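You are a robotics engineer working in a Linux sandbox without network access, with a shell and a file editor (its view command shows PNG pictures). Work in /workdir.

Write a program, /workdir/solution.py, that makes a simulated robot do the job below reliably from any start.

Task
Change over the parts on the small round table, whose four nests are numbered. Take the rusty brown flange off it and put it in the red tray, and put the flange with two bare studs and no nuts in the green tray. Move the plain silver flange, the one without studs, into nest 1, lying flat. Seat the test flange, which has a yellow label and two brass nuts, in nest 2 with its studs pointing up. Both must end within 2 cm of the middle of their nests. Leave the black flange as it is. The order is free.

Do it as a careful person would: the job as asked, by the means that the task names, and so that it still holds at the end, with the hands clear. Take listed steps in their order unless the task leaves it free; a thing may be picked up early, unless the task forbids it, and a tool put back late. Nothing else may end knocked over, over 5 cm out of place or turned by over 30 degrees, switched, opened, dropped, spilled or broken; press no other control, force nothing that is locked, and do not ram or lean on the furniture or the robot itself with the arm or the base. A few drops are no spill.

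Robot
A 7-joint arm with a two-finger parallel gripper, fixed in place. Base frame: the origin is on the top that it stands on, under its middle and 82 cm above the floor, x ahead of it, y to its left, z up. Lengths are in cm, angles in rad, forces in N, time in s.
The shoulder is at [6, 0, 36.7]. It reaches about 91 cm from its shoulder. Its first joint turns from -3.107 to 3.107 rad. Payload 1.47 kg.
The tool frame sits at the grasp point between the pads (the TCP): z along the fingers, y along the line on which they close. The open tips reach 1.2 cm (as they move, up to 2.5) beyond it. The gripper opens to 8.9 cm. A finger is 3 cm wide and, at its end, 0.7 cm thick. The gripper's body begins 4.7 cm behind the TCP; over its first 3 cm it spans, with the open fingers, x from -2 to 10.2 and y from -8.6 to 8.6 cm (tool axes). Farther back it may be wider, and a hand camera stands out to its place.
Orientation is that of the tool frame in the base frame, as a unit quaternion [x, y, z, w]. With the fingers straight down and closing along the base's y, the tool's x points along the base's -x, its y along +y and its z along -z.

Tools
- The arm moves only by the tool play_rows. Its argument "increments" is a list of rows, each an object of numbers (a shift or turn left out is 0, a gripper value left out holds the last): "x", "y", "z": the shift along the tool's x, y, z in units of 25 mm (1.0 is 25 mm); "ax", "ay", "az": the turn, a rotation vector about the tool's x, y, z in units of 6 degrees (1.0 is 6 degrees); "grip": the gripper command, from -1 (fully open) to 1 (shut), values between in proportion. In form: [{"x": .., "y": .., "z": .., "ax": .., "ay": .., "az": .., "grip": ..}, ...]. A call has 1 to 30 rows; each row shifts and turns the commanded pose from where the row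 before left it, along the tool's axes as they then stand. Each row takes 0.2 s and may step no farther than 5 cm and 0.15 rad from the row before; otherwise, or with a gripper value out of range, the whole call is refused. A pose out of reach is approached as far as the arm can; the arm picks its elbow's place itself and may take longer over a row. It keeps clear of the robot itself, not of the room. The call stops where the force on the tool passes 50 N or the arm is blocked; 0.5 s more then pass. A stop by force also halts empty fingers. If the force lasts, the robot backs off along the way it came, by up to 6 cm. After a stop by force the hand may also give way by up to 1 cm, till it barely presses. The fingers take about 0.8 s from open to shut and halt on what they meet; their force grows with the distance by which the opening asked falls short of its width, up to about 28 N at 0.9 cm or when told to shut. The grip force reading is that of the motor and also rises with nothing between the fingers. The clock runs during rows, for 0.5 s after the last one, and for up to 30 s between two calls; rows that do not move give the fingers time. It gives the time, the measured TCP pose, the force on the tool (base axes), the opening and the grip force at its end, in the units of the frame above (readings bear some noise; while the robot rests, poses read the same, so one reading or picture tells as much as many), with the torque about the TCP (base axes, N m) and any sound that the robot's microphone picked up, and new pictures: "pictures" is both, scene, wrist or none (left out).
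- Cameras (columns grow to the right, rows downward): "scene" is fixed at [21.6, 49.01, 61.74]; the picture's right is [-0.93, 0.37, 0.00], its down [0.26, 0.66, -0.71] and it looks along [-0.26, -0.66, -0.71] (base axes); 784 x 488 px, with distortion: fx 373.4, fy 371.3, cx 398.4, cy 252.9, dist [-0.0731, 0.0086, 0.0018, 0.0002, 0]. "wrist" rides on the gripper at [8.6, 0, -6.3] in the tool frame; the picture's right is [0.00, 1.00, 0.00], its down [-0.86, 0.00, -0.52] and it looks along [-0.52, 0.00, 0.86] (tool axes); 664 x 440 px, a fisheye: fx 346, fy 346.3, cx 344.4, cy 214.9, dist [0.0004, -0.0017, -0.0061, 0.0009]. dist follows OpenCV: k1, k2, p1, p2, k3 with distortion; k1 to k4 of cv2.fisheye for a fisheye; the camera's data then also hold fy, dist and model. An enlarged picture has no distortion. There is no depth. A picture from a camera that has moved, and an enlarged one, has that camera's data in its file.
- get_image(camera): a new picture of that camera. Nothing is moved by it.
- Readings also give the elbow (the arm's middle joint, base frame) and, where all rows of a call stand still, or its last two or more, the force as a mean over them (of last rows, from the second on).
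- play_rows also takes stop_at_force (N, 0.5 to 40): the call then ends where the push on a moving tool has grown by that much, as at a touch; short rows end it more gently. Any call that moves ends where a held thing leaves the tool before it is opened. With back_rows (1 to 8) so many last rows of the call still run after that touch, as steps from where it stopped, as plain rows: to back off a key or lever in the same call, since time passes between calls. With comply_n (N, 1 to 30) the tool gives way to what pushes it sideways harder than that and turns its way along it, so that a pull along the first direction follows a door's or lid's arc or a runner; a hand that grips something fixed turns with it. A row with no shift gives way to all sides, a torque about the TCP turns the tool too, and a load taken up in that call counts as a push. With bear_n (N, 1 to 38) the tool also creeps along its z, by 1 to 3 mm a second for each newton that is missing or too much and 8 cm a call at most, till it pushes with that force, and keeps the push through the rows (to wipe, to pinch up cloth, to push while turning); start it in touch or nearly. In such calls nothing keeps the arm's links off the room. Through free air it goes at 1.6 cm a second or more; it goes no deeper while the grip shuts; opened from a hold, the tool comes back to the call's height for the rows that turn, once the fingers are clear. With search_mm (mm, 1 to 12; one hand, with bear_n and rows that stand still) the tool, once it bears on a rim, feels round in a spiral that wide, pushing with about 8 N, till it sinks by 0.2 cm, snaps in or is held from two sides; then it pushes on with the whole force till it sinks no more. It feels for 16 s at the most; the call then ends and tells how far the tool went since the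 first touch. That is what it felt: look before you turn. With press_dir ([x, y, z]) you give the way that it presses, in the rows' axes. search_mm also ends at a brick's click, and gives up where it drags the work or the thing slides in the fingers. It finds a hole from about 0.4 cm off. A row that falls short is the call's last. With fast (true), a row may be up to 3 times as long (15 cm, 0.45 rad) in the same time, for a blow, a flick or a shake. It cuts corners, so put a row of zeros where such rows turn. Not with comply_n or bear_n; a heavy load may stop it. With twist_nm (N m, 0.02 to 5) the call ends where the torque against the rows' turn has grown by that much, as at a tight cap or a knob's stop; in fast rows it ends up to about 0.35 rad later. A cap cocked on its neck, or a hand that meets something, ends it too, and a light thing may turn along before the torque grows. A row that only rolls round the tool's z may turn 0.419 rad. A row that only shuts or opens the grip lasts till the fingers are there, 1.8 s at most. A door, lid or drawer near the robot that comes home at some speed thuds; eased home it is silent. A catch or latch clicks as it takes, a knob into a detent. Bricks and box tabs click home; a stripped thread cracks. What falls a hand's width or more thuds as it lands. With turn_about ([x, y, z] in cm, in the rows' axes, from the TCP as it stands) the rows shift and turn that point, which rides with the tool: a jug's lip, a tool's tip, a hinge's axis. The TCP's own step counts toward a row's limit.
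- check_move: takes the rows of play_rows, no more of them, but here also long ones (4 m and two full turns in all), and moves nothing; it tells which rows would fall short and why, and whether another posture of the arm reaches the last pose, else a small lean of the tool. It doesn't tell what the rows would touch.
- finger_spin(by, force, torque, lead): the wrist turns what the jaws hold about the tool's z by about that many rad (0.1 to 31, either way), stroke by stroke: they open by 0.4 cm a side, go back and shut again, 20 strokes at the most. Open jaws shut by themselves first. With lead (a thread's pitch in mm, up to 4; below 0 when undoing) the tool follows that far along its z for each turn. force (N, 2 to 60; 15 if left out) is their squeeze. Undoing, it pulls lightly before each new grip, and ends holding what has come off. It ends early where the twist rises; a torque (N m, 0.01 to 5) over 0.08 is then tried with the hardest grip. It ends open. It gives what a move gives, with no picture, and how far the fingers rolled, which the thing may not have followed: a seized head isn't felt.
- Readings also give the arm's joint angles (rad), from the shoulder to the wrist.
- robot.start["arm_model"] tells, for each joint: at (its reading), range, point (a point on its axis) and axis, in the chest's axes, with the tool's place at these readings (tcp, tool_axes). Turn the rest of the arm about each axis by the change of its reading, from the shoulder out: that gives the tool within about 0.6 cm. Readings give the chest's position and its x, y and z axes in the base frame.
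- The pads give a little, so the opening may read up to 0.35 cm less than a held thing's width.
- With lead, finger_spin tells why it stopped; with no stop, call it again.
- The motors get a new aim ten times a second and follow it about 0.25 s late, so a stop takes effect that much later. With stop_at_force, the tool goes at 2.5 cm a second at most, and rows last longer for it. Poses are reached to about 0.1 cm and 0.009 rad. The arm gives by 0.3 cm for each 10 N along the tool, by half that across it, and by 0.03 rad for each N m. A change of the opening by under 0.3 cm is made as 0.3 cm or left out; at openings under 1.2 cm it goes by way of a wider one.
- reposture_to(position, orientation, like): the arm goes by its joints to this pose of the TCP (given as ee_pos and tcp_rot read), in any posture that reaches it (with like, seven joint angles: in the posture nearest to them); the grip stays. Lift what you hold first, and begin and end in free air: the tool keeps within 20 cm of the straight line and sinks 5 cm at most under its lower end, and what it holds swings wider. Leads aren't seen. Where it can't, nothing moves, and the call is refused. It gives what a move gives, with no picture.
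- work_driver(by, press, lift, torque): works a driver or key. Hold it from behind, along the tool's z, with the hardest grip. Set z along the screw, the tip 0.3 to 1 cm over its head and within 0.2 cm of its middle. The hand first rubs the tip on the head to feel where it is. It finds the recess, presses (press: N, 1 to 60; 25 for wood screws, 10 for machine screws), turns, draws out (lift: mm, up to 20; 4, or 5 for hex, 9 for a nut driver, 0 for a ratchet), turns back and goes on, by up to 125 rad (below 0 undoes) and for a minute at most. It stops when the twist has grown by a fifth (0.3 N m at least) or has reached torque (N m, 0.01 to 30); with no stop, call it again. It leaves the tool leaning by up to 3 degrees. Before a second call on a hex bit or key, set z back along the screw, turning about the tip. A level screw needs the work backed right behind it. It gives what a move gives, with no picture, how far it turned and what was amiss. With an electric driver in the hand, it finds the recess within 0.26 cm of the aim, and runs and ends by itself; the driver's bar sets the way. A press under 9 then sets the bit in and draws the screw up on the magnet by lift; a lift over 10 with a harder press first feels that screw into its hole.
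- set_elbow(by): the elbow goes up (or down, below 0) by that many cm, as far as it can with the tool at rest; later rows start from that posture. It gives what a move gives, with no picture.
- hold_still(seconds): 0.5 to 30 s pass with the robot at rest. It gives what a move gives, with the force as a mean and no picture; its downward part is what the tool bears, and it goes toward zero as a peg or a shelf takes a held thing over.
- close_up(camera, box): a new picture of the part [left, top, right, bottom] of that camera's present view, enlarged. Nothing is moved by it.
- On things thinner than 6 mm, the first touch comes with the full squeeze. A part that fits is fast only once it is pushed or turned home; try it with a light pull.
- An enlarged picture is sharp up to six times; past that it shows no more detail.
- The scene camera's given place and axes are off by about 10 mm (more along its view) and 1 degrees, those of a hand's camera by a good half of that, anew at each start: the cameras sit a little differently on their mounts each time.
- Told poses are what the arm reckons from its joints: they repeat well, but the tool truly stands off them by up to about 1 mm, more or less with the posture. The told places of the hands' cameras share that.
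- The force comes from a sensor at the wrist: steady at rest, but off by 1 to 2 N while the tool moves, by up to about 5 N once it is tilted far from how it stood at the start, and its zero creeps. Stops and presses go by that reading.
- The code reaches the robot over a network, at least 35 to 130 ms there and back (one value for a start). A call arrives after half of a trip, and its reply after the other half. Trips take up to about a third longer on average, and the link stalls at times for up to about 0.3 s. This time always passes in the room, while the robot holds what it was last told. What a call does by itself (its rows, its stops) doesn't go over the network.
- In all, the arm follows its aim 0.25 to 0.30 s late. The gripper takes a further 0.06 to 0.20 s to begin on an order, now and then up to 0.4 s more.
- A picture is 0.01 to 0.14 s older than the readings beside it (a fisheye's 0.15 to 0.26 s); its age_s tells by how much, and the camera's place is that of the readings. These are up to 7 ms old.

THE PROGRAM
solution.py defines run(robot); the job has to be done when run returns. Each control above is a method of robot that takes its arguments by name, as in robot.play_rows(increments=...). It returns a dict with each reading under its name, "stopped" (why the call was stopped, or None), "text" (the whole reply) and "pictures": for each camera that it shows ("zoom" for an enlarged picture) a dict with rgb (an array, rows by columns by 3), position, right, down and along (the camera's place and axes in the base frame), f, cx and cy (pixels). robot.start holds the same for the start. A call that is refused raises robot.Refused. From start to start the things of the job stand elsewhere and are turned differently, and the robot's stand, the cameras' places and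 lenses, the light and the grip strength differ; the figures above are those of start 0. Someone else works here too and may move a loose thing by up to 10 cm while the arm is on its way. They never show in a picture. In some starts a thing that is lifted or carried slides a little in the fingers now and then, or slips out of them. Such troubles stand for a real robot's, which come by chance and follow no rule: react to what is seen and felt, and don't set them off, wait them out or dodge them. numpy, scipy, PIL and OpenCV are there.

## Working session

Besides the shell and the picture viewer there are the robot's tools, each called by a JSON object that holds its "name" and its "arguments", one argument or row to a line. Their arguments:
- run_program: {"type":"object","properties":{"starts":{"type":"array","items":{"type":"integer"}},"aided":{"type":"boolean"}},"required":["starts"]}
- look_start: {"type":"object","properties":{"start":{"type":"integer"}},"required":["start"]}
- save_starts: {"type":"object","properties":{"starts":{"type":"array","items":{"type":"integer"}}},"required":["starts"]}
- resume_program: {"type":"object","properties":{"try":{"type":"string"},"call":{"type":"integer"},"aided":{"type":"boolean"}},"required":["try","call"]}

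Start 0 reads:
time: 0.0
ee_pos: [45.47, 6.67, 30.39]
tcp_rot: [0.001, 1.0, 0.001, -0.001]
force: [0.0, 0.0, 0.0]
wrist_torque: [0.0, 0.0, 0.0]
opening: 8.88
finger_force: 0.1
joint angles: [1.527, -0.646, -1.183, 2.286, -0.635, 1.211, -2.457]
elbow: [10.11, -16.22, 61.3]
chest position: [0.02, -0.0, 36.71]
chest axes: [[1.0, -0.0002, 0.0], [0.0002, 1.0, 0.0], [0.0, 0.0, 1.0]]
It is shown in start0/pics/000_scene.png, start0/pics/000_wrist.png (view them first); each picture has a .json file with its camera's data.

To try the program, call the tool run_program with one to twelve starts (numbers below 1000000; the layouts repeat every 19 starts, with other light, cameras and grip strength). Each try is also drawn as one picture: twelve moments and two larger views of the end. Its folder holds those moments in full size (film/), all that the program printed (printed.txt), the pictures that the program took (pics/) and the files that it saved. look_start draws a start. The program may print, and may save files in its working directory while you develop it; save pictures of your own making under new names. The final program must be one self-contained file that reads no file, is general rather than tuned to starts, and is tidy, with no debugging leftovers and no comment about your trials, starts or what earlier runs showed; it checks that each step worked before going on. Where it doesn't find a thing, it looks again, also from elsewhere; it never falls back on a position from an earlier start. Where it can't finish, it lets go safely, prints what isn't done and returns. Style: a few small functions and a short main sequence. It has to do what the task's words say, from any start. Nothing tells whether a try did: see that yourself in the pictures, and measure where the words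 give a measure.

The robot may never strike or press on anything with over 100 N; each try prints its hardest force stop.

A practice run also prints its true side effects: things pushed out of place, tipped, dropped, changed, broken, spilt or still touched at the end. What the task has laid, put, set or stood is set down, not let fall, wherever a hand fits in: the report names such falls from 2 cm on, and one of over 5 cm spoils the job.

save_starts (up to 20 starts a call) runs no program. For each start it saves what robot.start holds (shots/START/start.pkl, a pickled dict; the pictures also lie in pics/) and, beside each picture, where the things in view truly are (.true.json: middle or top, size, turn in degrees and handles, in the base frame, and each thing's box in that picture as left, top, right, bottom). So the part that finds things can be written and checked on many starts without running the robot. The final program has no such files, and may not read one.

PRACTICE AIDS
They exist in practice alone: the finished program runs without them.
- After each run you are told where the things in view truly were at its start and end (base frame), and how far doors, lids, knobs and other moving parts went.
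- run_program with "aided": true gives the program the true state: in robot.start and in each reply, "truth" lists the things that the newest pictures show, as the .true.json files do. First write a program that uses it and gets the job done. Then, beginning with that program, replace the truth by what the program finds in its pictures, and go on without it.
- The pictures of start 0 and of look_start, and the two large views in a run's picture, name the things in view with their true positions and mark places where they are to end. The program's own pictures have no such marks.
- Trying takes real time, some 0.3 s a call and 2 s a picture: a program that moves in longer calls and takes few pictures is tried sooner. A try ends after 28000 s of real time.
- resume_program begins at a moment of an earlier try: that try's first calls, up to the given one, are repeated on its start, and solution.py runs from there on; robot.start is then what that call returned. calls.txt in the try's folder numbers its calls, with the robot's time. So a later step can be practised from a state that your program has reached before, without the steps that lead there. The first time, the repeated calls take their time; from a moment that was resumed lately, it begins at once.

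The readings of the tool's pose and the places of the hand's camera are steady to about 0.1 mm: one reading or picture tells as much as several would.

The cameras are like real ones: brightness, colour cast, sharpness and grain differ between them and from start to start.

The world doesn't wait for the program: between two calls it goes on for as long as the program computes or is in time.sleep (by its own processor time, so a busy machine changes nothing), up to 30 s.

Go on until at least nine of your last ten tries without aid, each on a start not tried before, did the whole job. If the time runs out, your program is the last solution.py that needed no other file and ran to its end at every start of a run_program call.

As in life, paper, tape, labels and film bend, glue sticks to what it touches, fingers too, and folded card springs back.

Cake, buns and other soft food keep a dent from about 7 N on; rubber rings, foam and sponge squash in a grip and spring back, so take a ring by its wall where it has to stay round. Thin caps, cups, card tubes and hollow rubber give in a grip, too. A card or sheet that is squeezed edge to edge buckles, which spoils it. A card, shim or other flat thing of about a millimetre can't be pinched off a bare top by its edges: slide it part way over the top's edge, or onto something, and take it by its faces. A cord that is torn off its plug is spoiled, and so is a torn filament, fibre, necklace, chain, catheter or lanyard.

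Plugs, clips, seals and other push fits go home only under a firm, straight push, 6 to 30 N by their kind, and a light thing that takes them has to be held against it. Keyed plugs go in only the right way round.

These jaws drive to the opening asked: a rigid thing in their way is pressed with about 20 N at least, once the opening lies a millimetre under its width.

```bash
cd /workdir; ls -laR . | head -50; cat start0/pics/*.json; nproc; free -g; python3 -V; pip list 2>/dev/null
```

```text
.:
total 16
drwxr-xr-x  4 agent agent 4096 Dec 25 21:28 .
drwxr-xr-x 22 root  root  4096 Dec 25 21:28 ..
drwxr-xr-x  2 agent agent 4096 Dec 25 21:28 pics
drwxr-xr-x  3 agent agent 4096 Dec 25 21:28 start0

./pics:
total 8
drwxr-xr-x 2 agent agent 4096 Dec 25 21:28 .
drwxr-xr-x 4 agent agent 4096 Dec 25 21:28 ..

./start0:
total 12
drwxr-xr-x 3 agent agent 4096 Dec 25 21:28 .
drwxr-xr-x 4 agent agent 4096 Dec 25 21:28 ..
drwxr-xr-x 2 agent agent 4096 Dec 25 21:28 pics

./start0/pics:
total 948
drwxr-xr-x 2 agent agent   4096 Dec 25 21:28 .
drwxr-xr-x 3 agent agent   4096 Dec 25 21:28 ..
-rw-r--r-- 1 agent agent    272 Jan  1  1970 000_scene.json
-rw-r--r-- 1 agent agent 522815 Jan  1  1970 000_scene.png
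-rw-r--r-- 1 agent agent    268 Jan  1  1970 000_wrist.json
-rw-r--r-- 1 agent agent 426270 Jan  1  1970 000_wrist.png
{"position": [21.6, 49.01, 61.74], "right": [-0.9292, 0.3697, 0.0], "down": [0.2609, 0.6558, -0.7085], "along": [-0.2619, -0.6583, -0.7058], "f": 373.4, "cx": 398.4, "cy": 252.9, "fy": 371.3, "dist": [-0.0731, 0.0086, 0.0018, 0.0002, 0], "model": "radial", "age_s": 0.048}{"position": [36.96, 6.65, 36.62], "right": [0.0027, 1.0, 0.0019], "down": [0.8568, -0.0032, 0.5156], "along": [0.5156, 0.0003, -0.8568], "f": 346.0, "cx": 344.4, "cy": 214.9, "fy": 346.3, "dist": [0.0004, -0.0017, -0.0061, 0.0009], "model": "fisheye", "age_s": 0.192}2
               total        used        free      shared  buff/cache   available
Mem:               3           0           3           0           0           3
Swap:              0           0           0
Python 3.13.15
```

View /workdir/start0/pics/000_scene.png

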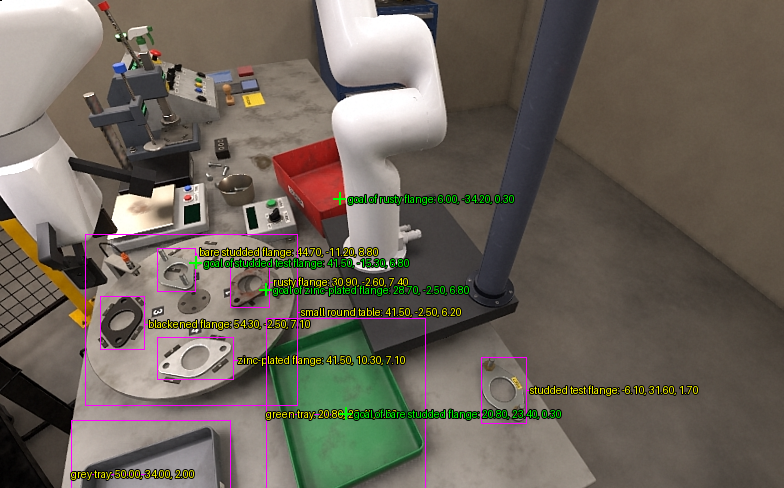

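View /workdir/start0/pics/000_wrist.png

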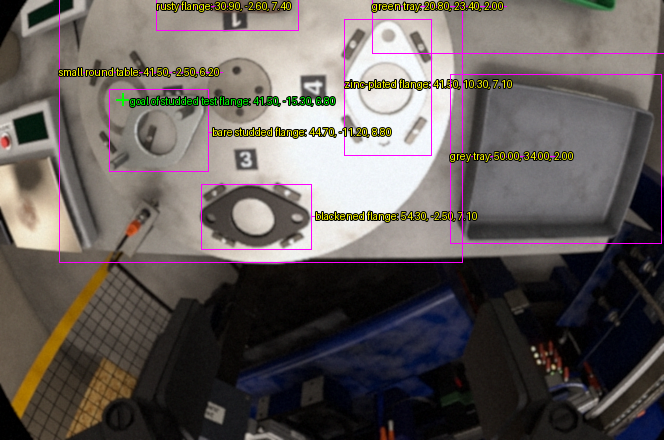

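{"name": "save_starts", "arguments": {
  "starts": [0,1,2,3,4,5,6,7,8,9,10,11,12,13,14,15,16,17,18]
}}

```text
shots/0: start.pkl, pics/000_scene.true.json, pics/000_wrist.true.json
shots/1: start.pkl, pics/000_scene.true.json, pics/000_wrist.true.json
shots/2: start.pkl, pics/000_scene.true.json, pics/000_wrist.true.json
shots/3: start.pkl, pics/000_scene.true.json, pics/000_wrist.true.json
shots/4: start.pkl, pics/000_scene.true.json, pics/000_wrist.true.json
shots/5: start.pkl, pics/000_scene.true.json, pics/000_wrist.true.json
shots/6: start.pkl, pics/000_scene.true.json, pics/000_wrist.true.json
shots/7: start.pkl, pics/000_scene.true.json, pics/000_wrist.true.json
shots/8: start.pkl, pics/000_scene.true.json, pics/000_wrist.true.json
shots/9: start.pkl, pics/000_scene.true.json, pics/000_wrist.true.json
shots/10: start.pkl, pics/000_scene.true.json, pics/000_wrist.true.json
shots/11: start.pkl, pics/000_scene.true.json, pics/000_wrist.true.json
shots/12: start.pkl, pics/000_scene.true.json, pics/000_wrist.true.json
shots/13: start.pkl, pics/000_scene.true.json, pics/000_wrist.true.json
shots/14: start.pkl, pics/000_scene.true.json, pics/000_wrist.true.json
shots/15: start.pkl, pics/000_scene.true.json, pics/000_wrist.true.json
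shots/16: start.pkl, pics/000_scene.true.json, pics/000_wrist.true.json
shots/17: start.pkl, pics/000_scene.true.json, pics/000_wrist.true.json
shots/18: start.pkl, pics/000_scene.true.json, pics/000_wrist.true.json
```

```bash
cd /workdir; ls -R shots | head -40; cat shots/0/pics/*.true.json; python3 -c "
import pickle
d=pickle.load(open('shots/0/start.pkl','rb'))
for k,v in d.items():
    if k=='pictures':
        for c,p in v.items(): print(c,{a:(b.shape if a=='rgb' else b) for a,b in p.items()})
    else: print(k,v)
import cv2,scipy,numpy; print(cv2.__version__,scipy.__version__,numpy.__version__)
"
```

```text
shots:
0
1
10
11
12
13
14
15
16
17
18
2
3
4
5
6
7
8
9

shots/0:
pics
start.pkl

shots/0/pics:
000_scene.json
000_scene.png
000_scene.true.json
000_wrist.json
000_wrist.png
000_wrist.true.json

shots/1:
pics
start.pkl

shots/1/pics:
000_scene.json
000_scene.png
{"time_s": 0.0, "things": [{"name": "rusty flange", "centre": [30.9, -2.6, 7.4], "size": [11.8, 7.1, 0.6], "yaw": -126.0, "tilt": 5, "foot_top_z": [6.6, 8.3], "box": [230, 262, 269, 307]}, {"name": "red scrap tray", "top": [6.0, -34.2, 0.3], "size": [28.4, 20.4], "yaw": 104.0}, {"name": "zinc-plated flange", "centre": [41.5, 10.3, 7.1], "size": [11.8, 7.1, 0.6], "yaw": 180.0, "tilt": 0, "foot_top_z": [6.8, 7.4], "box": [157, 337, 233, 379]}, {"name": "round table nest one", "top": [28.7, -2.5, 6.8], "size": [12.8, 8.0], "yaw": -90.0}, {"name": "bare studded flange", "centre": [44.7, -11.2, 8.8], "size": [11.8, 7.1, 3.4], "yaw": 116.0, "tilt": 3, "foot_top_z": [6.7, 10.8], "box": [157, 248, 195, 291]}, {"name": "green tray", "top": [20.8, 23.4, 0.3], "size": [24.4, 17.4], "yaw": -88.0}, {"name": "studded test flange", "centre": [-6.1, 31.6, 1.7], "size": [11.8, 7.1, 3.4], "yaw": -90.0, "tilt": 0, "foot_top_z":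 [0.0, 3.4], "box": [481, 357, 526, 423]}, {"name": "round table nest two", "top": [41.5, -15.3, 6.8], "size": [12.8, 8.0], "yaw": 0.0}, {"name": "blackened flange", "centre": [54.3, -2.5, 7.1], "size": [11.8, 7.1, 0.6], "yaw": 90.0, "tilt": 0, "foot_top_z": [6.8, 7.4], "box": [100, 296, 144, 349]}, {"name": "small round table", "centre": [41.5, -2.5, 6.2], "moves": "turns", "axis": [0.0, 0.0, 1.0], "pivot": [41.5, -2.5, 6.0], "now": -0.0, "shut_open": [0.0, 360.0], "box": [85, 234, 297, 405]}, {"name": "grey tray", "centre": [50.0, 34.0, 2.0], "size": [26.0, 19.0, 4.0], "yaw": -90.0, "tilt": 0, "foot_top_z": [0.0, 4.0], "box": [71, 420, 230, 526]}, {"name": "green tray", "centre": [20.8, 23.4, 2.0], "size": [26.0, 19.0, 4.0], "yaw": -88.0, "tilt": 0, "foot_top_z": [0.0, 4.0], "box": [266, 318, 425, 506]}]}{"time_s": 0.0, "things": [{"name": "rusty flange", "centre": [30.9, -2.6, 7.4], "size": [11.8, 7.1, 0.6], "yaw": -126.0, "tilt": 5, "foot_top_z": [6.6, 8.3], "box": [156, -78, 298, 30]}, {"name": "red scrap tray", "top": [6.0, -34.2, 0.3], "size": [28.4, 20.4], "yaw": 104.0}, {"name": "zinc-plated flange", "centre": [41.5, 10.3, 7.1], "size": [11.8, 7.1, 0.6], "yaw": 180.0, "tilt": 0, "foot_top_z": [6.8, 7.4], "box": [344, 19, 431, 155]}, {"name": "round table nest one", "top": [28.7, -2.5, 6.8], "size": [12.8, 8.0], "yaw": -90.0}, {"name": "bare studded flange", "centre": [44.7, -11.2, 8.8], "size": [11.8, 7.1, 3.4], "yaw": 116.0, "tilt": 3, "foot_top_z": [6.7, 10.8], "box": [109, 89, 208, 171]}, {"name": "green tray", "top": [20.8, 23.4, 0.3], "size": [24.4, 17.4], "yaw": -88.0}, {"name": "studded test flange", "centre": [-6.1, 31.6, 1.7], "size": [11.8, 7.1, 3.4], "yaw": -90.0, "tilt": 0, "foot_top_z": [0.0, 3.4]}, {"name": "round table nest two", "top": [41.5, -15.3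, 6.8], "size": [12.8, 8.0], "yaw": 0.0}, {"name": "blackened flange", "centre": [54.3, -2.5, 7.1], "size": [11.8, 7.1, 0.6], "yaw": 90.0, "tilt": 0, "foot_top_z": [6.8, 7.4], "box": [201, 184, 311, 249]}, {"name": "small round table", "centre": [41.5, -2.5, 6.2], "moves": "turns", "axis": [0.0, 0.0, 1.0], "pivot": [41.5, -2.5, 6.0], "now": -0.0, "shut_open": [0.0, 360.0], "box": [59, -114, 462, 262]}, {"name": "grey tray", "centre": [50.0, 34.0, 2.0], "size": [26.0, 19.0, 4.0], "yaw": -90.0, "tilt": 0, "foot_top_z": [0.0, 4.0], "box": [450, 74, 661, 243]}, {"name": "green tray", "centre": [20.8, 23.4, 2.0], "size": [26.0, 19.0, 4.0], "yaw": -88.0, "tilt": 0, "foot_top_z": [0.0, 4.0], "box": [372, -172, 683, 53]}]}stopped None
text time: 0.0
ee_pos: [45.47, 6.67, 30.39]
tcp_rot: [0.001, 1.0, 0.001, -0.001]
force: [0.0, 0.0, 0.0]
wrist_torque: [0.0, 0.0, 0.0]
opening: 8.88
finger_force: 0.1
joint angles: [1.527, -0.646, -1.183, 2.286, -0.635, 1.211, -2.457]
elbow: [10.11, -16.22, 61.3]
chest position: [0.02, -0.0, 36.71]
chest axes: [[1.0, -0.0002, 0.0], [0.0002, 1.0, 0.0], [0.0, 0.0, 1.0]]
time 0.0
ee_pos [45.47, 6.67, 30.39]
tcp_rot [0.001, 1.0, 0.001, -0.001]
force [0.0, 0.0, 0.0]
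wrist_torque [0.0, 0.0, 0.0]
opening 8.88
finger_force 0.1
joint angles [1.527, -0.646, -1.183, 2.286, -0.635, 1.211, -2.457]
elbow [10.11, -16.22, 61.3]
chest position [0.02, -0.0, 36.71]
chest axes [[1.0, -0.0002, 0.0], [0.0002, 1.0, 0.0], [0.0, 0.0, 1.0]]
scene {'position': array([21.6 , 49.01, 61.74]), 'right': array([-0.9292,  0.3697,  0.    ]), 'down': array([ 0.2609,  0.6558, -0.7085]), 'along': array([-0.2619, -0.6583, -0.7058]), 'f': 373.4, 'cx': 398.4, 'cy': 252.9, 'fy': 371.3, 'dist': array([-0.0731,  0.0086,  0.0018,  0.0002,  0.    ]), 'model': 'radial', 'age_s': 0.048, 'rgb': (488, 784, 3)}
wrist {'position': array([36.96,  6.65, 36.62]), 'right': array([0.0027, 1.    , 0.0019]), 'down': array([ 0.8568, -0.0032,  0.5156]), 'along': array([ 5.156e-01,  3.000e-04, -8.568e-01]), 'f': 346.0, 'cx': 344.4, 'cy': 214.9, 'fy': 346.3, 'dist': array([ 0.0004, -0.0017, -0.0061,  0.0009]), 'model': 'fisheye', 'age_s': 0.192, 'rgb': (440, 664, 3)}
arm_model {'at': [1.52681, -0.64507, -1.18264, 2.28621, -0.6346, 1.21073, -2.45655], 'range': [[-3.05433, 3.05433], [-2.02458, 2.05949], [-3.05433, 3.05433], [-0.05236, 3.15905], [-3.05433, 3.05433], [-1.65806, 3.10669], [-3.05433, 3.05433]], 'point': [[6.0, 0.0, 0.0], [6.0, 0.0, 0.0], [5.23, -17.6, 23.42], [10.15, -16.23, 24.61], [39.61, 1.84, 18.37], [39.61, 1.84, 18.37], [45.49, 6.65, 8.67]], 'axis': [[0.0, 0.0, 1.0], [-0.999, 0.0439, 0.0], [-0.0264, -0.6007, 0.799], [-0.3456, 0.7555, 0.5566], [0.7254, 0.5913, -0.3523], [-0.6312, 0.7756, 0.0021], [-0.0013, 0.0017, -1.0]], 'slides': [False, False, False, False, False, False, False], 'tcp': [45.47, 6.68, -6.31], 'tool_axes': [[-1.0, 0.0018, 0.0013], [0.0018, 1.0, 0.0017], [-0.0013, 0.0017, -1.0]]}
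4.12.0 1.16.1 2.3.5
```

```bash
cd /workdir; mkdir -p v; cat > mont.py <<'E'
import pickle,numpy as np,cv2,json,sys
def load(s): return pickle.load(open(f'shots/{s}/start.pkl','rb'))
def mont(ims,cols):
    h=max(i.shape[0] for i in ims); w=max(i.shape[1] for i in ims)
    rows=(len(ims)+cols-1)//cols
    o=np.zeros((rows*h,cols*w,3),np.uint8)
    for k,i in enumerate(ims): o[k//cols*h:k//cols*h+i.shape[0],k%cols*w:k%cols*w+i.shape[1]]=i
    return o
if __name__=='__main__':
  for g in range(0,19,4):
    ims=[]
    for s in range(g,min(g+4,19)):
        d=load(s)
        for c in('scene','wrist'):
            im=d['pictures'][c]['rgb'][...,::-1].copy()
            cv2.putText(im,str(s),(5,25),0,1,(0,255,255),2); ims.append(im)
    cv2.imwrite(f'v/m{g}.png',mont(ims,2))
E
python3 mont.py; python3 - <<'E'
import json,pickle
for s in range(19):
    d=pickle.load(open(f'/workdir/shots/{s}/start.pkl','rb'))
    print('==',s,d['ee_pos'],d['tcp_rot'],d['pictures']['scene']['position'],d['pictures']['scene']['along'],d['pictures']['scene']['rgb'].shape,d['pictures']['wrist']['rgb'].shape,d['pictures']['wrist']['f'],d['pictures']['wrist']['model'])
    for t in json.load(open(f'/workdir/shots/{s}/pics/000_scene.true.json'))['things']:
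        print('  ',t['name'],t.get('centre',t.get('top')),t.get('yaw',t.get('now')),t.get('tilt',''),t.get('foot_top_z',''),t.get('size','') , '' if 'box' in t or 'top' in t else 'NOBOX')
E
```

```text
== 0 [45.47, 6.67, 30.39] [0.001, 1.0, 0.001, -0.001] [21.6  49.01 61.74] [-0.2619 -0.6583 -0.7058] (488, 784, 3) (440, 664, 3) 346.0 fisheye
   rusty flange [30.9, -2.6, 7.4] -126.0 5 [6.6, 8.3] [11.8, 7.1, 0.6] 
   red scrap tray [6.0, -34.2, 0.3] 104.0   [28.4, 20.4] 
   zinc-plated flange [41.5, 10.3, 7.1] 180.0 0 [6.8, 7.4] [11.8, 7.1, 0.6] 
   round table nest one [28.7, -2.5, 6.8] -90.0   [12.8, 8.0] 
   bare studded flange [44.7, -11.2, 8.8] 116.0 3 [6.7, 10.8] [11.8, 7.1, 3.4] 
   green tray [20.8, 23.4, 0.3] -88.0   [24.4, 17.4] 
   studded test flange [-6.1, 31.6, 1.7] -90.0 0 [0.0, 3.4] [11.8, 7.1, 3.4] 
   round table nest two [41.5, -15.3, 6.8] 0.0   [12.8, 8.0] 
   blackened flange [54.3, -2.5, 7.1] 90.0 0 [6.8, 7.4] [11.8, 7.1, 0.6] 
   small round table [41.5, -2.5, 6.2] -0.0    
   grey tray [50.0, 34.0, 2.0] -90.0 0 [0.0, 4.0] [26.0, 19.0, 4.0] 
   green tray [20.8, 23.4, 2.0] -88.0 0 [0.0, 4.0] [26.0, 19.0, 4.0] 
== 1 [29.16, 23.95, 28.39] [0.0, 1.0, -0.001, 0.0] [ 39.29 -49.48  76.69] [-0.475   0.3477 -0.8084] (488, 784, 3) (440, 664, 3) 346.0 fisheye
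   rusty flange [28.7, -2.5, 7.1] -90.0 0 [6.8, 7.4] [11.8, 7.1, 0.6] 
   red scrap tray [1.6, -40.2, 0.3] 132.0   [28.4, 20.4] 
   zinc-plated flange [41.5, 10.3, 7.1] 180.0 0 [6.8, 7.4] [11.8, 7.1, 0.6] 
   round table nest one [28.7, -2.5, 6.8] -90.0   [12.8, 8.0] 
   bare studded flange [44.8, -12.3, 8.5] -154.0 0 [6.8, 10.2] [11.8, 7.1, 3.4] 
   green tray [22.1, 35.5, 0.3] -101.0   [24.4, 17.4] 
   studded test flange [-1.0, 38.6, 1.7] -90.0 0 [0.0, 3.4] [11.8, 7.1, 3.4] 
   round table nest two [41.5, -15.3, 6.8] 0.0   [12.8, 8.0] 
   blackened flange [54.3, -2.5, 7.1] 90.0 0 [6.8, 7.4] [11.8, 7.1, 0.6] 
   green tray [22.1, 35.5, 2.0] -101.0 0 [0.0, 4.0] [26.0, 19.0, 4.0] 
   grey tray [50.0, 34.0, 2.0] -90.0 0 [0.0, 4.0] [26.0, 19.0, 4.0] 
   small round table [41.5, -2.5, 6.2] -0.0    
   brass nut [-1.0, 34.0, 1.0] -90.0 0 [0.6, 1.4] [2.0, 1.7, 0.8] 
== 2 [47.22, 24.87, 29.29] [0.001, 1.0, 0.0, -0.001] [ 39.55 -49.27  76.76] [-0.2989  0.485  -0.8219] (488, 784, 3) (440, 664, 3) 346.0 fisheye
   rusty flange [31.1, -2.8, 7.4] 20.0 4 [6.7, 8.2] [11.8, 7.1, 0.6] 
   red scrap tray [0.5, -35.6, 0.3] -94.0   [28.4, 20.4] 
   zinc-plated flange [41.5, 10.3, 7.1] 180.0 0 [6.8, 7.4] [11.8, 7.1, 0.6] 
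   round table nest one [28.7, -2.5, 6.8] -90.0   [12.8, 8.0] 
   bare studded flange [42.1, -17.9, 8.9] 131.0 0 [7.1, 10.6] [11.8, 7.1, 3.4] 
   green tray [24.6, 21.1, 0.3] -8.0   [24.4, 17.4] 
   studded test flange [3.8, 27.1, 1.7] -90.0 0 [0.0, 3.4] [11.8, 7.1, 3.4] 
   round table nest two [41.5, -15.3, 6.8] 0.0   [12.8, 8.0] 
   blackened flange [54.3, -2.5, 7.1] 90.0 0 [6.8, 7.4] [11.8, 7.1, 0.6] 
   grey tray [50.0, 34.0, 2.0] -90.0 0 [0.0, 4.0] [26.0, 19.0, 4.0] 
   small round table [41.5, -2.5, 6.2] 0.0    
   green tray [24.6, 21.1, 2.0] -8.0 0 [0.0, 4.0] [26.0, 19.0, 4.0] 
== 3 [31.77, 37.18, 33.75] [0.0, 1.0, 0.0, -0.001] [ 39.25 -49.39  76.84] [-0.4927  0.4059 -0.7697] (488, 784, 3) (440, 664, 3) 346.0 fisheye
   rusty flange [28.4, 19.0, 7.4] -18.0 5 [6.7, 8.1] [11.8, 7.1, 0.6] 
   red scrap tray [7.1, -30.6, 0.3] -162.0   [28.4, 20.4] 
   zinc-plated flange [38.1, 32.6, 7.1] 180.0 0 [6.8, 7.4] [11.8, 7.1, 0.6] 
   round table nest one [28.7, 17.5, 6.8] -90.0   [12.8, 8.0] 
   bare studded flange [42.0, 3.9, 8.7] -77.0 3 [6.7, 10.8] [11.8, 7.1, 3.4] 
   green tray [23.9, 39.9, 0.3] -82.0   [24.4, 17.4] 
   studded test flange [0.1, 41.2, 1.7] -90.0 0 [0.0, 3.4] [11.8, 7.1, 3.4] 
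   round table nest two [41.5, 4.7, 6.8] 0.0   [12.8, 8.0] 
   blackened flange [54.3, 17.5, 7.1] 90.0 0 [6.8, 7.4] [11.8, 7.1, 0.6] 
   green tray [23.9, 39.9, 2.0] -82.0 0 [0.0, 4.0] [26.0, 19.0, 4.0] 
   small round table [41.5, 17.5, 6.2] -0.0    
   grey tray [50.0, 54.0, 2.0] -90.0 0 [0.0, 4.0] [26.0, 19.0, 4.0] 
== 4 [41.65, 27.24, 34.18] [0.0, 1.0, 0.0, 0.0] [ 21.56 -49.24  76.77] [-0.2876  0.5021 -0.8156] (488, 784, 3) (440, 664, 3) 346.0 fisheye
   rusty flange [32.2, 1.5, 7.1] 158.0 0 [6.8, 7.4] [11.8, 7.1, 0.6] 
   red scrap tray [2.8, -37.7, 0.3] -165.0   [28.4, 20.4] 
   zinc-plated flange [38.3, 12.3, 7.1] 180.0 0 [6.8, 7.4] [11.8, 7.1, 0.6] 
   round table nest one [28.7, -2.5, 6.8] -90.0   [12.8, 8.0] 
   bare studded flange [44.5, -12.1, 8.7] 90.0 4 [6.7, 10.8] [11.8, 7.1, 3.4] 
   green tray [27.4, 37.8, 0.3] -83.0   [24.4, 17.4] 
   studded test flange [7.6, 36.4, 1.7] -90.0 0 [0.0, 3.4] [11.8, 7.1, 3.4] 
   round table nest two [41.5, -15.3, 6.8] 0.0   [12.8, 8.0] 
   blackened flange [54.3, -2.5, 7.1] 90.0 0 [6.8, 7.4] [11.8, 7.1, 0.6] 
   grey tray [50.0, 34.0, 2.0] -90.0 0 [0.0, 4.0] [26.0, 19.0, 4.0] 
   green tray [27.4, 37.8, 2.0] -83.0 0 [0.0, 4.0] [26.0, 19.0, 4.0] 
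   small round table [41.5, -2.5, 6.2] -0.0    
== 5 [9.06, 36.19, 36.22] [0.0, 1.0, 0.0, 0.001] [40.09 64.16 76.75] [ 0.0611 -0.5539 -0.8303] (488, 784, 3) (440, 664, 3) 346.0 fisheye
   rusty flange [30.7, 14.4, 7.1] -122.0 0 [6.8, 7.4] [11.8, 7.1, 0.6] 
   zinc-plated flange [38.2, 32.4, 7.1] 180.0 0 [6.8, 7.4] [11.8, 7.1, 0.6] 
   round table nest one [28.7, 17.5, 6.8] -90.0   [12.8, 8.0] 
   bare studded flange [37.3, 1.7, 8.5] -179.0 0 [6.8, 10.2] [11.8, 7.1, 3.4] 
   green tray [25.7, 48.1, 0.3] 84.0   [24.4, 17.4] 
   studded test flange [8.2, 41.8, 1.7] -90.0 0 [0.0, 3.4] [11.8, 7.1, 3.4] 
   round table nest two [41.5, 4.7, 6.8] 0.0   [12.8, 8.0] 
   blackened flange [54.3, 17.5, 7.1] 90.0 0 [6.8, 7.4] [11.8, 7.1, 0.6] 
   brass nut [8.2, 37.2, 1.0] -90.0 0 [0.6, 1.4] [2.0, 1.7, 0.8] 
   brass nut [8.2, 46.4, 1.0] -90.0 0 [0.6, 1.4] [2.0, 1.7, 0.8] 
   green tray [25.7, 48.1, 2.0] 84.0 0 [0.0, 4.0] [26.0, 19.0, 4.0] 
== 6 [21.44, 45.23, 33.62] [0.001, 1.0, 0.0, 0.0] [ 39.6  -49.14  76.83] [-0.2637  0.568  -0.7796] (488, 784, 3) (440, 664, 3) 346.0 fisheye
   rusty flange [28.7, 17.5, 7.1] -90.0 0 [6.8, 7.4] [11.8, 7.1, 0.6] 
   red scrap tray [5.2, -34.0, 0.3] -105.0   [28.4, 20.4] 
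   zinc-plated flange [41.5, 30.3, 7.1] 180.0 0 [6.8, 7.4] [11.8, 7.1, 0.6] 
   round table nest one [28.7, 17.5, 6.8] -90.0   [12.8, 8.0] 
   bare studded flange [44.9, 7.6, 8.5] 69.0 0 [6.8, 10.2] [11.8, 7.1, 3.4] 
   green tray [22.8, 42.3, 0.3] 93.0   [24.4, 17.4] 
   studded test flange [0.1, 33.0, 1.7] -90.0 0 [0.0, 3.4] [11.8, 7.1, 3.4] 
   round table nest two [41.5, 4.7, 6.8] 0.0   [12.8, 8.0] 
   blackened flange [54.3, 17.5, 7.1] 90.0 0 [6.8, 7.4] [11.8, 7.1, 0.6] 
   green tray [22.8, 42.3, 2.0] 93.0 0 [0.0, 4.0] [26.0, 19.0, 4.0] 
   brass nut [0.1, 37.6, 1.0] -90.0 0 [0.6, 1.4] [2.0, 1.7, 0.8] NOBOX
   brass nut [0.1, 28.4, 1.0] -90.0 0 [0.6, 1.4] [2.0, 1.7, 0.8] NOBOX
   small round table [41.5, 17.5, 6.2] -0.0    
   grey tray [50.0, 54.0, 2.0] -90.0 0 [0.0, 4.0] [26.0, 19.0, 4.0] 
== 7 [31.58, 27.74, 28.42] [0.0, 1.0, 0.0, 0.001] [ 40.11 -63.87  60.95] [ 0.0706  0.7477 -0.6603] (488, 784, 3) (440, 664, 3) 346.0 fisheye
   rusty flange [31.3, 13.2, 7.1] -41.0 0 [6.8, 7.4] [11.8, 7.1, 0.6] 
   red scrap tray [2.5, -32.1, 0.3] -12.0   [28.4, 20.4] 
   zinc-plated flange [41.5, 30.3, 7.1] 180.0 0 [6.8, 7.4] [11.8, 7.1, 0.6] 
   round table nest one [28.7, 17.5, 6.8] -90.0   [12.8, 8.0] 
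   bare studded flange [44.5, 8.4, 8.7] -97.0 4 [6.7, 10.8] [11.8, 7.1, 3.4] 
   green tray [3.4, 55.8, 0.3] -86.0   [24.4, 17.4] 
   studded test flange [5.3, 25.5, 1.7] -90.0 0 [0.0, 3.4] [11.8, 7.1, 3.4] NOBOX
   round table nest two [41.5, 4.7, 6.8] 0.0   [12.8, 8.0] 
   blackened flange [54.3, 17.5, 7.1] 90.0 0 [6.8, 7.4] [11.8, 7.1, 0.6] 
   small round table [41.5, 17.5, 6.2] 0.0    
   brass nut [5.3, 30.1, 1.0] -90.0 0 [0.6, 1.4] [2.0, 1.7, 0.8] NOBOX
   brass nut [5.3, 20.9, 1.0] -90.0 0 [0.6, 1.4] [2.0, 1.7, 0.8] NOBOX
   round table power switch [23.1, -4.8, 5.2] 0.0    
   grey tray [50.0, 54.0, 2.0] -90.0 0 [0.0, 4.0] [26.0, 19.0, 4.0] 
== 8 [42.05, 32.91, 37.92] [0.002, 1.0, 0.001, -0.001] [ 5.35 64.04 61.69] [ 0.2272 -0.6404 -0.7337] (488, 784, 3) (440, 664, 3) 346.0 fisheye
   rusty flange [31.8, 3.1, 7.5] 58.0 0 [7.2, 7.8] [11.8, 7.1, 0.6] 
   zinc-plated flange [41.5, 15.3, 7.1] 180.0 0 [6.8, 7.4] [11.8, 7.1, 0.6] 
   round table nest one [28.7, 2.5, 6.8] -90.0   [12.8, 8.0] 
   bare studded flange [41.2, -10.3, 8.5] 0.0 0 [6.8, 10.2] [11.8, 7.1, 3.4] 
   green tray [24.5, 32.7, 0.3] 62.0   [24.4, 17.4] 
   studded test flange [-5.7, 39.5, 1.7] -90.0 0 [0.0, 3.4] [11.8, 7.1, 3.4] 
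   round table nest two [41.5, -10.3, 6.8] 0.0   [12.8, 8.0] 
   blackened flange [54.3, 2.5, 7.1] 90.0 0 [6.8, 7.4] [11.8, 7.1, 0.6] 
   grey tray [50.0, 39.0, 2.0] -90.0 0 [0.0, 4.0] [26.0, 19.0, 4.0] 
   green tray [24.5, 32.7, 2.0] 62.0 0 [0.0, 4.0] [26.0, 19.0, 4.0] 
   small round table [41.5, 2.5, 6.2] -0.0    
== 9 [46.25, 1.51, 31.32] [0.001, 1.0, 0.001, 0.0] [22.08 63.99 76.88] [ 0.0488 -0.6656 -0.7447] (488, 784, 3) (440, 664, 3) 346.0 fisheye
   rusty flange [32.7, -2.4, 7.4] 51.0 5 [6.6, 8.3] [11.8, 7.1, 0.6] 
   red scrap tray [4.5, -47.3, 0.3] 63.0   [28.4, 20.4] 
   zinc-plated flange [41.5, 10.3, 7.1] 180.0 0 [6.8, 7.4] [11.8, 7.1, 0.6] 
   round table nest one [28.7, -2.5, 6.8] -90.0   [12.8, 8.0] 
   bare studded flange [41.1, -15.2, 8.5] 0.0 0 [6.8, 10.2] [11.8, 7.1, 3.4] 
   green tray [27.0, 24.4, 0.3] -79.0   [24.4, 17.4] 
   studded test flange [7.8, 27.7, 1.7] -90.0 0 [0.0, 3.4] [11.8, 7.1, 3.4] 
   round table nest two [41.5, -15.3, 6.8] 0.0   [12.8, 8.0] 
   blackened flange [54.3, -2.5, 7.1] 90.0 0 [6.8, 7.4] [11.8, 7.1, 0.6] 
   small round table [41.5, -2.5, 6.2] -0.0    
   green tray [27.0, 24.4, 2.0] -79.0 0 [0.0, 4.0] [26.0, 19.0, 4.0] 
   round table power switch [23.1, -24.8, 5.2] 0.0    
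   grey tray [50.0, 34.0, 2.0] -90.0 0 [0.0, 4.0] [26.0, 19.0, 4.0] 
== 10 [44.08, -14.17, 28.86] [-0.001, 1.0, 0.0, 0.001] [39.49 64.16 77.66] [-0.3413 -0.5569 -0.7572] (488, 784, 3) (440, 664, 3) 346.0 fisheye
   rusty flange [31.5, -2.0, 7.5] -52.0 0 [7.2, 7.8] [11.8, 7.1, 0.6] 
   red scrap tray [4.3, -50.2, 0.3] 50.0   [28.4, 20.4] 
   zinc-plated flange [44.8, 12.3, 7.1] -180.0 0 [6.8, 7.4] [11.8, 7.1, 0.6] 
   round table nest one [28.7, -2.5, 6.8] -90.0   [12.8, 8.0] 
   bare studded flange [41.2, -15.3, 8.5] 0.0 0 [6.8, 10.2] [11.8, 7.1, 3.4] 
   green tray [25.6, 34.7, 0.3] -101.0   [24.4, 17.4] 
   studded test flange [-4.6, 39.8, 1.7] -90.0 0 [0.0, 3.4] [11.8, 7.1, 3.4] 
   round table nest two [41.5, -15.3, 6.8] 0.0   [12.8, 8.0] 
   blackened flange [54.3, -2.5, 7.1] 90.0 0 [6.8, 7.4] [11.8, 7.1, 0.6] 
   small round table [41.5, -2.5, 6.2] -0.0    
   round table power switch [23.1, -24.8, 5.2] 0.0    
   round table index button [23.1, -30.9, 4.5] -0.0    
   scale pan [54.2, -40.0, 4.9] -0.0    
   scale power button [43.6, -42.2, 4.1] -0.0    
   counting scale [50.7, -40.0, 1.8] -90.0 0 [0.0, 3.6] [19.0, 22.5, 3.6] 
   scale tare button [43.6, -46.8, 4.1] -0.0    NOBOX
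== 11 [46.03, 4.46, 28.05] [0.001, 1.0, -0.002, -0.001] [ 5.44 64.29 76.74] [ 0.2914 -0.4685 -0.834 ] (488, 784, 3) (440, 664, 3) 346.0 fisheye
   rusty flange [31.7, 14.3, 7.1] 41.0 0 [6.8, 7.4] [11.8, 7.1, 0.6] 
   zinc-plated flange [41.5, 30.3, 7.1] 180.0 0 [6.8, 7.4] [11.8, 7.1, 0.6] 
   round table nest one [28.7, 17.5, 6.8] -90.0   [12.8, 8.0] 
   bare studded flange [41.2, 4.7, 8.5] 0.0 0 [6.8, 10.2] [11.8, 7.1, 3.4] 
   green tray [22.1, 45.0, 0.3] -85.0   [24.4, 17.4] 
   studded test flange [0.4, 43.9, 1.7] -90.0 0 [0.0, 3.4] [11.8, 7.1, 3.4] 
   round table nest two [41.5, 4.7, 6.8] 0.0   [12.8, 8.0] 
   blackened flange [54.3, 17.5, 7.1] 90.0 0 [6.8, 7.4] [11.8, 7.1, 0.6] 
   small round table [41.5, 17.5, 6.2] -0.0    
   round table power switch [23.1, -4.8, 5.2] 0.0    
   scale pan [54.2, -20.0, 4.9] -0.0    
   scale power button [43.6, -22.2, 4.1] -0.0    
   counting scale [50.7, -20.0, 1.8] -90.0 0 [0.0, 3.6] [19.0, 22.5, 3.6] 
   round table index button [23.1, -10.9, 4.5] -0.0    
   scale tare button [43.6, -26.8, 4.1] -0.0    
   stud [31.1, -22.5, 2.0] -87.0 85 [0.6, 3.4] [1.8, 1.7, 3.7] 
== 12 [42.05, -23.07, 28.71] [0.0, 1.0, 0.0, 0.0] [39.25 64.16 61.79] [-0.4934 -0.5536 -0.6709] (488, 784, 3) (440, 664, 3) 346.0 fisheye
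   rusty flange [28.7, -7.5, 7.1] -90.0 0 [6.8, 7.4] [11.8, 7.1, 0.6] 
   zinc-plated flange [41.5, 5.3, 7.1] 180.0 0 [6.8, 7.4] [11.8, 7.1, 0.6] 
   round table nest one [28.7, -7.5, 6.8] -90.0   [12.8, 8.0] 
   bare studded flange [41.2, -20.3, 8.5] 0.0 0 [6.8, 10.2] [11.8, 7.1, 3.4] 
   green tray [25.2, 21.2, 0.3] -104.0   [24.4, 17.4] 
   studded test flange [-2.9, 27.2, 1.7] -90.0 0 [0.0, 3.4] [11.8, 7.1, 3.4] 
   round table nest two [41.5, -20.3, 6.8] 0.0   [12.8, 8.0] 
   blackened flange [54.3, -7.5, 7.1] 90.0 0 [6.8, 7.4] [11.8, 7.1, 0.6] 
   small round table [41.5, -7.5, 6.2] -0.0    
   round table power switch [23.1, -29.8, 5.2] 0.0    
   round table index button [23.1, -35.9, 4.5] -0.0    
   scale power button [43.6, -47.2, 4.1] -0.0    
   scale pan [54.2, -45.0, 4.9] -0.0    
   counting scale [50.7, -45.0, 1.8] -90.0 0 [0.0, 3.6] [19.0, 22.5, 3.6] 
   scale tare button [43.6, -51.8, 4.1] -0.0    
   stud [31.1, -47.5, 2.0] -87.0 85 [0.6, 3.4] [1.8, 1.7, 3.7] NOBOX
== 13 [45.05, -10.69, 29.1] [-0.001, 1.0, 0.0, 0.0] [40.72 64.25 61.71] [ 0.4798 -0.4989 -0.7217] (488, 784, 3) (440, 664, 3) 346.0 fisheye
   rusty flange [68.0, 27.4, 7.1] -135.0 0 [6.8, 7.4] [11.8, 7.1, 0.6] 
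   red scrap tray [32.7, 23.8, 0.3] 58.0   [28.4, 20.4] 
   zinc-plated flange [82.3, 28.3, 7.1] 135.0 0 [6.8, 7.4] [11.8, 7.1, 0.6] 
   round table nest one [68.0, 27.4, 6.8] -135.0   [12.8, 8.0] 
   bare studded flange [67.7, 13.6, 8.5] 66.0 0 [6.8, 10.2] [11.8, 7.1, 3.4] 
   green tray [65.7, 51.3, 0.3] 101.0   [24.4, 17.4] 
   studded test flange [80.5, 77.7, 1.7] -135.0 0 [0.0, 3.4] [11.8, 7.1, 3.4] 
   round table nest two [68.0, 9.3, 6.8] -45.0   [12.8, 8.0] 
   blackened flange [86.1, 9.4, 7.1] 45.0 0 [6.8, 7.4] [11.8, 7.1, 0.6] 
   gauge plunger [41.6, -29.5, 20.7] 0.0    
   scale tare button [47.2, -14.4, 4.1] -0.0    
   scale power button [50.5, -11.2, 4.1] -0.0    
   stud [39.6, -2.7, 2.1] 43.0 96 [0.7, 3.5] [1.8, 1.7, 3.7] 
   stud [41.4, -2.5, 2.0] -132.0 85 [0.6, 3.4] [1.8, 1.7, 3.7] 
   steel cup [41.0, -2.8, 2.5] -135.0 0 [0.0, 5.0] [9.2, 9.0, 5.0] 
   stud [42.6, -4.4, 1.1] -50.0 97 [-0.4, 2.5] [1.8, 1.7, 3.7] 
== 14 [37.37, -21.73, 30.01] [0.001, 1.0, 0.001, 0.0] [40.3  63.87 60.72] [ 0.1731 -0.6519 -0.7383] (488, 784, 3) (440, 664, 3) 346.0 fisheye
   rusty flange [31.3, 4.1, 7.1] 139.0 0 [6.8, 7.4] [11.8, 7.1, 0.6] 
   red scrap tray [4.2, -38.4, 0.3] -92.0   [28.4, 20.4] 
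   zinc-plated flange [38.2, 22.3, 7.1] 180.0 0 [6.8, 7.4] [11.8, 7.1, 0.6] 
   round table nest one [28.7, 7.5, 6.8] -90.0   [12.8, 8.0] 
   bare studded flange [42.2, -6.0, 8.7] 98.0 3 [6.7, 10.8] [11.8, 7.1, 3.4] 
   green tray [21.3, 21.3, 0.3] -95.0   [24.4, 17.4] 
   studded test flange [0.7, 37.1, 1.7] -90.0 0 [0.0, 3.4] [11.8, 7.1, 3.4] 
   round table nest two [41.5, -5.3, 6.8] 0.0   [12.8, 8.0] 
   blackened flange [51.9, 11.1, 7.1] 110.0 0 [6.8, 7.4] [11.8, 7.1, 0.6] 
   scale power button [43.6, -32.2, 4.1] -0.0    
   round table index button [23.1, -20.9, 4.5] -0.0    
   round table power switch [23.1, -14.8, 5.2] 0.0    
   scale tare button [43.6, -36.8, 4.1] -0.0    
   stud [31.1, -32.5, 2.0] -87.0 85 [0.6, 3.4] [1.8, 1.7, 3.7] NOBOX
   steel cup [31.0, -33.0, 2.5] -90.0 0 [0.0, 5.0] [9.2, 9.0, 5.0] 
   stud [29.9, -33.9, 2.1] 88.0 96 [0.7, 3.5] [1.8, 1.7, 3.7] 
== 15 [33.36, -32.79, 32.71] [0.0, 1.0, 0.0, 0.0] [22.41 63.79 77.21] [ 0.2752 -0.8049 -0.5257] (488, 784, 3) (440, 664, 3) 346.0 fisheye
   rusty flange [47.5, -28.7, 7.1] 180.0 0 [6.8, 7.4] [11.8, 7.1, 0.6] 
   red scrap tray [32.7, -3.7, 0.3] -107.0   [28.4, 20.4] 
   zinc-plated flange [60.3, -41.5, 7.1] 90.0 0 [6.8, 7.4] [11.8, 7.1, 0.6] 
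   round table nest one [47.5, -28.7, 6.8] 180.0   [12.8, 8.0] 
   bare studded flange [34.7, -41.2, 8.5] -90.0 0 [6.8, 10.2] [11.8, 7.1, 3.4] 
   green tray [66.3, -10.1, 0.3] 104.0   [24.4, 17.4] 
   studded test flange [90.3, -2.6, 1.7] 180.0 0 [0.0, 3.4] [11.8, 7.1, 3.4] 
   round table nest two [34.7, -41.5, 6.8] -90.0   [12.8, 8.0] 
   blackened flange [47.5, -54.3, 7.1] 0.0 0 [6.8, 7.4] [11.8, 7.1, 0.6] 
   round table power switch [25.2, -23.1, 5.2] 0.0    
   small round table [47.5, -41.5, 6.2] -0.0    
   round table index button [19.1, -23.1, 4.5] -0.0    
   scale power button [7.8, -43.6, 4.1] -0.0    NOBOX
   stud [7.5, -31.1, 2.0] -177.0 85 [0.6, 3.4] [1.8, 1.7, 3.7] 
   steel cup [7.0, -31.0, 2.5] 180.0 0 [0.0, 5.0] [9.2, 9.0, 5.0] 
   stud [7.0, -31.7, 1.1] 85.0 97 [-0.4, 2.5] [1.8, 1.7, 3.7] NOBOX
== 16 [30.95, -27.69, 37.18] [0.0, 1.0, -0.001, 0.001] [ 5.95 49.08 77.27] [ 0.6303 -0.6059 -0.4853] (488, 784, 3) (440, 664, 3) 346.0 fisheye
   rusty flange [66.5, -30.2, 7.3] 26.0 3 [6.7, 8.0] [11.8, 7.1, 0.6] 
   red scrap tray [35.9, -2.9, 0.3] -87.0   [28.4, 20.4] 
   zinc-plated flange [77.9, -37.7, 7.1] 89.0 0 [6.8, 7.4] [11.8, 7.1, 0.6] 
   round table nest one [67.5, -28.7, 6.8] 180.0   [12.8, 8.0] 
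   bare studded flange [54.8, -41.2, 8.5] -90.0 0 [6.8, 10.2] [11.8, 7.1, 3.4] 
   green tray [92.4, -18.8, 0.3] 175.0   [24.4, 17.4] 
   studded test flange [83.5, 5.2, 1.7] 180.0 0 [0.0, 3.4] [11.8, 7.1, 3.4] 
   round table nest two [54.7, -41.5, 6.8] -90.0   [12.8, 8.0] 
   blackened flange [71.2, -51.9, 7.1] 56.0 0 [6.8, 7.4] [11.8, 7.1, 0.6] 
   round table index button [39.1, -23.1, 4.5] -0.0    
   round table power switch [45.2, -23.1, 5.2] 0.0    
   stud [26.1, -30.0, 2.1] -2.0 96 [0.7, 3.5] [1.8, 1.7, 3.7] 
   stud [27.5, -31.1, 2.0] -177.0 85 [0.6, 3.4] [1.8, 1.7, 3.7] 
   steel cup [27.0, -31.0, 2.5] 180.0 0 [0.0, 5.0] [9.2, 9.0, 5.0] 
   gauge plunger [8.5, -50.3, 20.7] 0.0    
   stud [27.0, -28.8, 1.1] 85.0 97 [-0.4, 2.5] [1.8, 1.7, 3.7] NOBOX
== 17 [42.22, 7.28, 35.03] [0.001, 1.0, 0.0, 0.0] [39.62 49.25 61.55] [-0.2509 -0.4982 -0.83  ] (488, 784, 3) (440, 664, 3) 346.0 fisheye
   rusty flange [30.6, -0.9, 7.1] 72.0 0 [6.8, 7.4] [11.8, 7.1, 0.6] 
   red scrap tray [0.7, -46.1, 0.3] -75.0   [28.4, 20.4] 
   zinc-plated flange [41.5, 15.3, 7.1] 180.0 0 [6.8, 7.4] [11.8, 7.1, 0.6] 
   round table nest one [28.7, 2.5, 6.8] -90.0   [12.8, 8.0] 
   bare studded flange [42.0, -10.2, 8.5] 177.0 0 [6.8, 10.2] [11.8, 7.1, 3.4] 
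   green tray [24.8, 36.5, 0.3] -97.0   [24.4, 17.4] 
   studded test flange [-4.9, 37.4, 1.7] -90.0 0 [0.0, 3.4] [11.8, 7.1, 3.4] 
   round table nest two [41.5, -10.3, 6.8] 0.0   [12.8, 8.0] 
   blackened flange [54.3, 2.5, 7.1] 90.0 0 [6.8, 7.4] [11.8, 7.1, 0.6] 
   small round table [41.5, 2.5, 6.2] 0.0    
   round table power switch [23.1, -19.8, 5.2] 0.0    
== 18 [40.18, 35.15, 33.59] [0.001, 1.0, 0.0, 0.0] [ 5.92 49.59 60.88] [ 0.6119 -0.2738 -0.7421] (488, 784, 3) (440, 664, 3) 346.0 fisheye
   rusty flange [32.1, 6.4, 7.1] 105.0 0 [6.8, 7.4] [11.8, 7.1, 0.6] 
   zinc-plated flange [41.5, 15.3, 7.1] 180.0 0 [6.8, 7.4] [11.8, 7.1, 0.6] 
   round table nest one [28.7, 2.5, 6.8] -90.0   [12.8, 8.0] 
   bare studded flange [45.7, -7.3, 8.5] 115.0 0 [6.8, 10.2] [11.8, 7.1, 3.4] 
   green tray [21.8, 36.7, 0.3] -91.0   [24.4, 17.4] 
   studded test flange [-0.5, 38.5, 1.7] -90.0 0 [0.0, 3.4] [11.8, 7.1, 3.4] 
   round table nest two [41.5, -10.3, 6.8] 0.0   [12.8, 8.0] 
   blackened flange [54.3, 2.5, 7.1] 90.0 0 [6.8, 7.4] [11.8, 7.1, 0.6] 
   grey tray [50.0, 39.0, 2.0] -90.0 0 [0.0, 4.0] [26.0, 19.0, 4.0] 
   green tray [21.8, 36.7, 2.0] -91.0 0 [0.0, 4.0] [26.0, 19.0, 4.0] 
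   small round table [41.5, 2.5, 6.2] -0.0    
```

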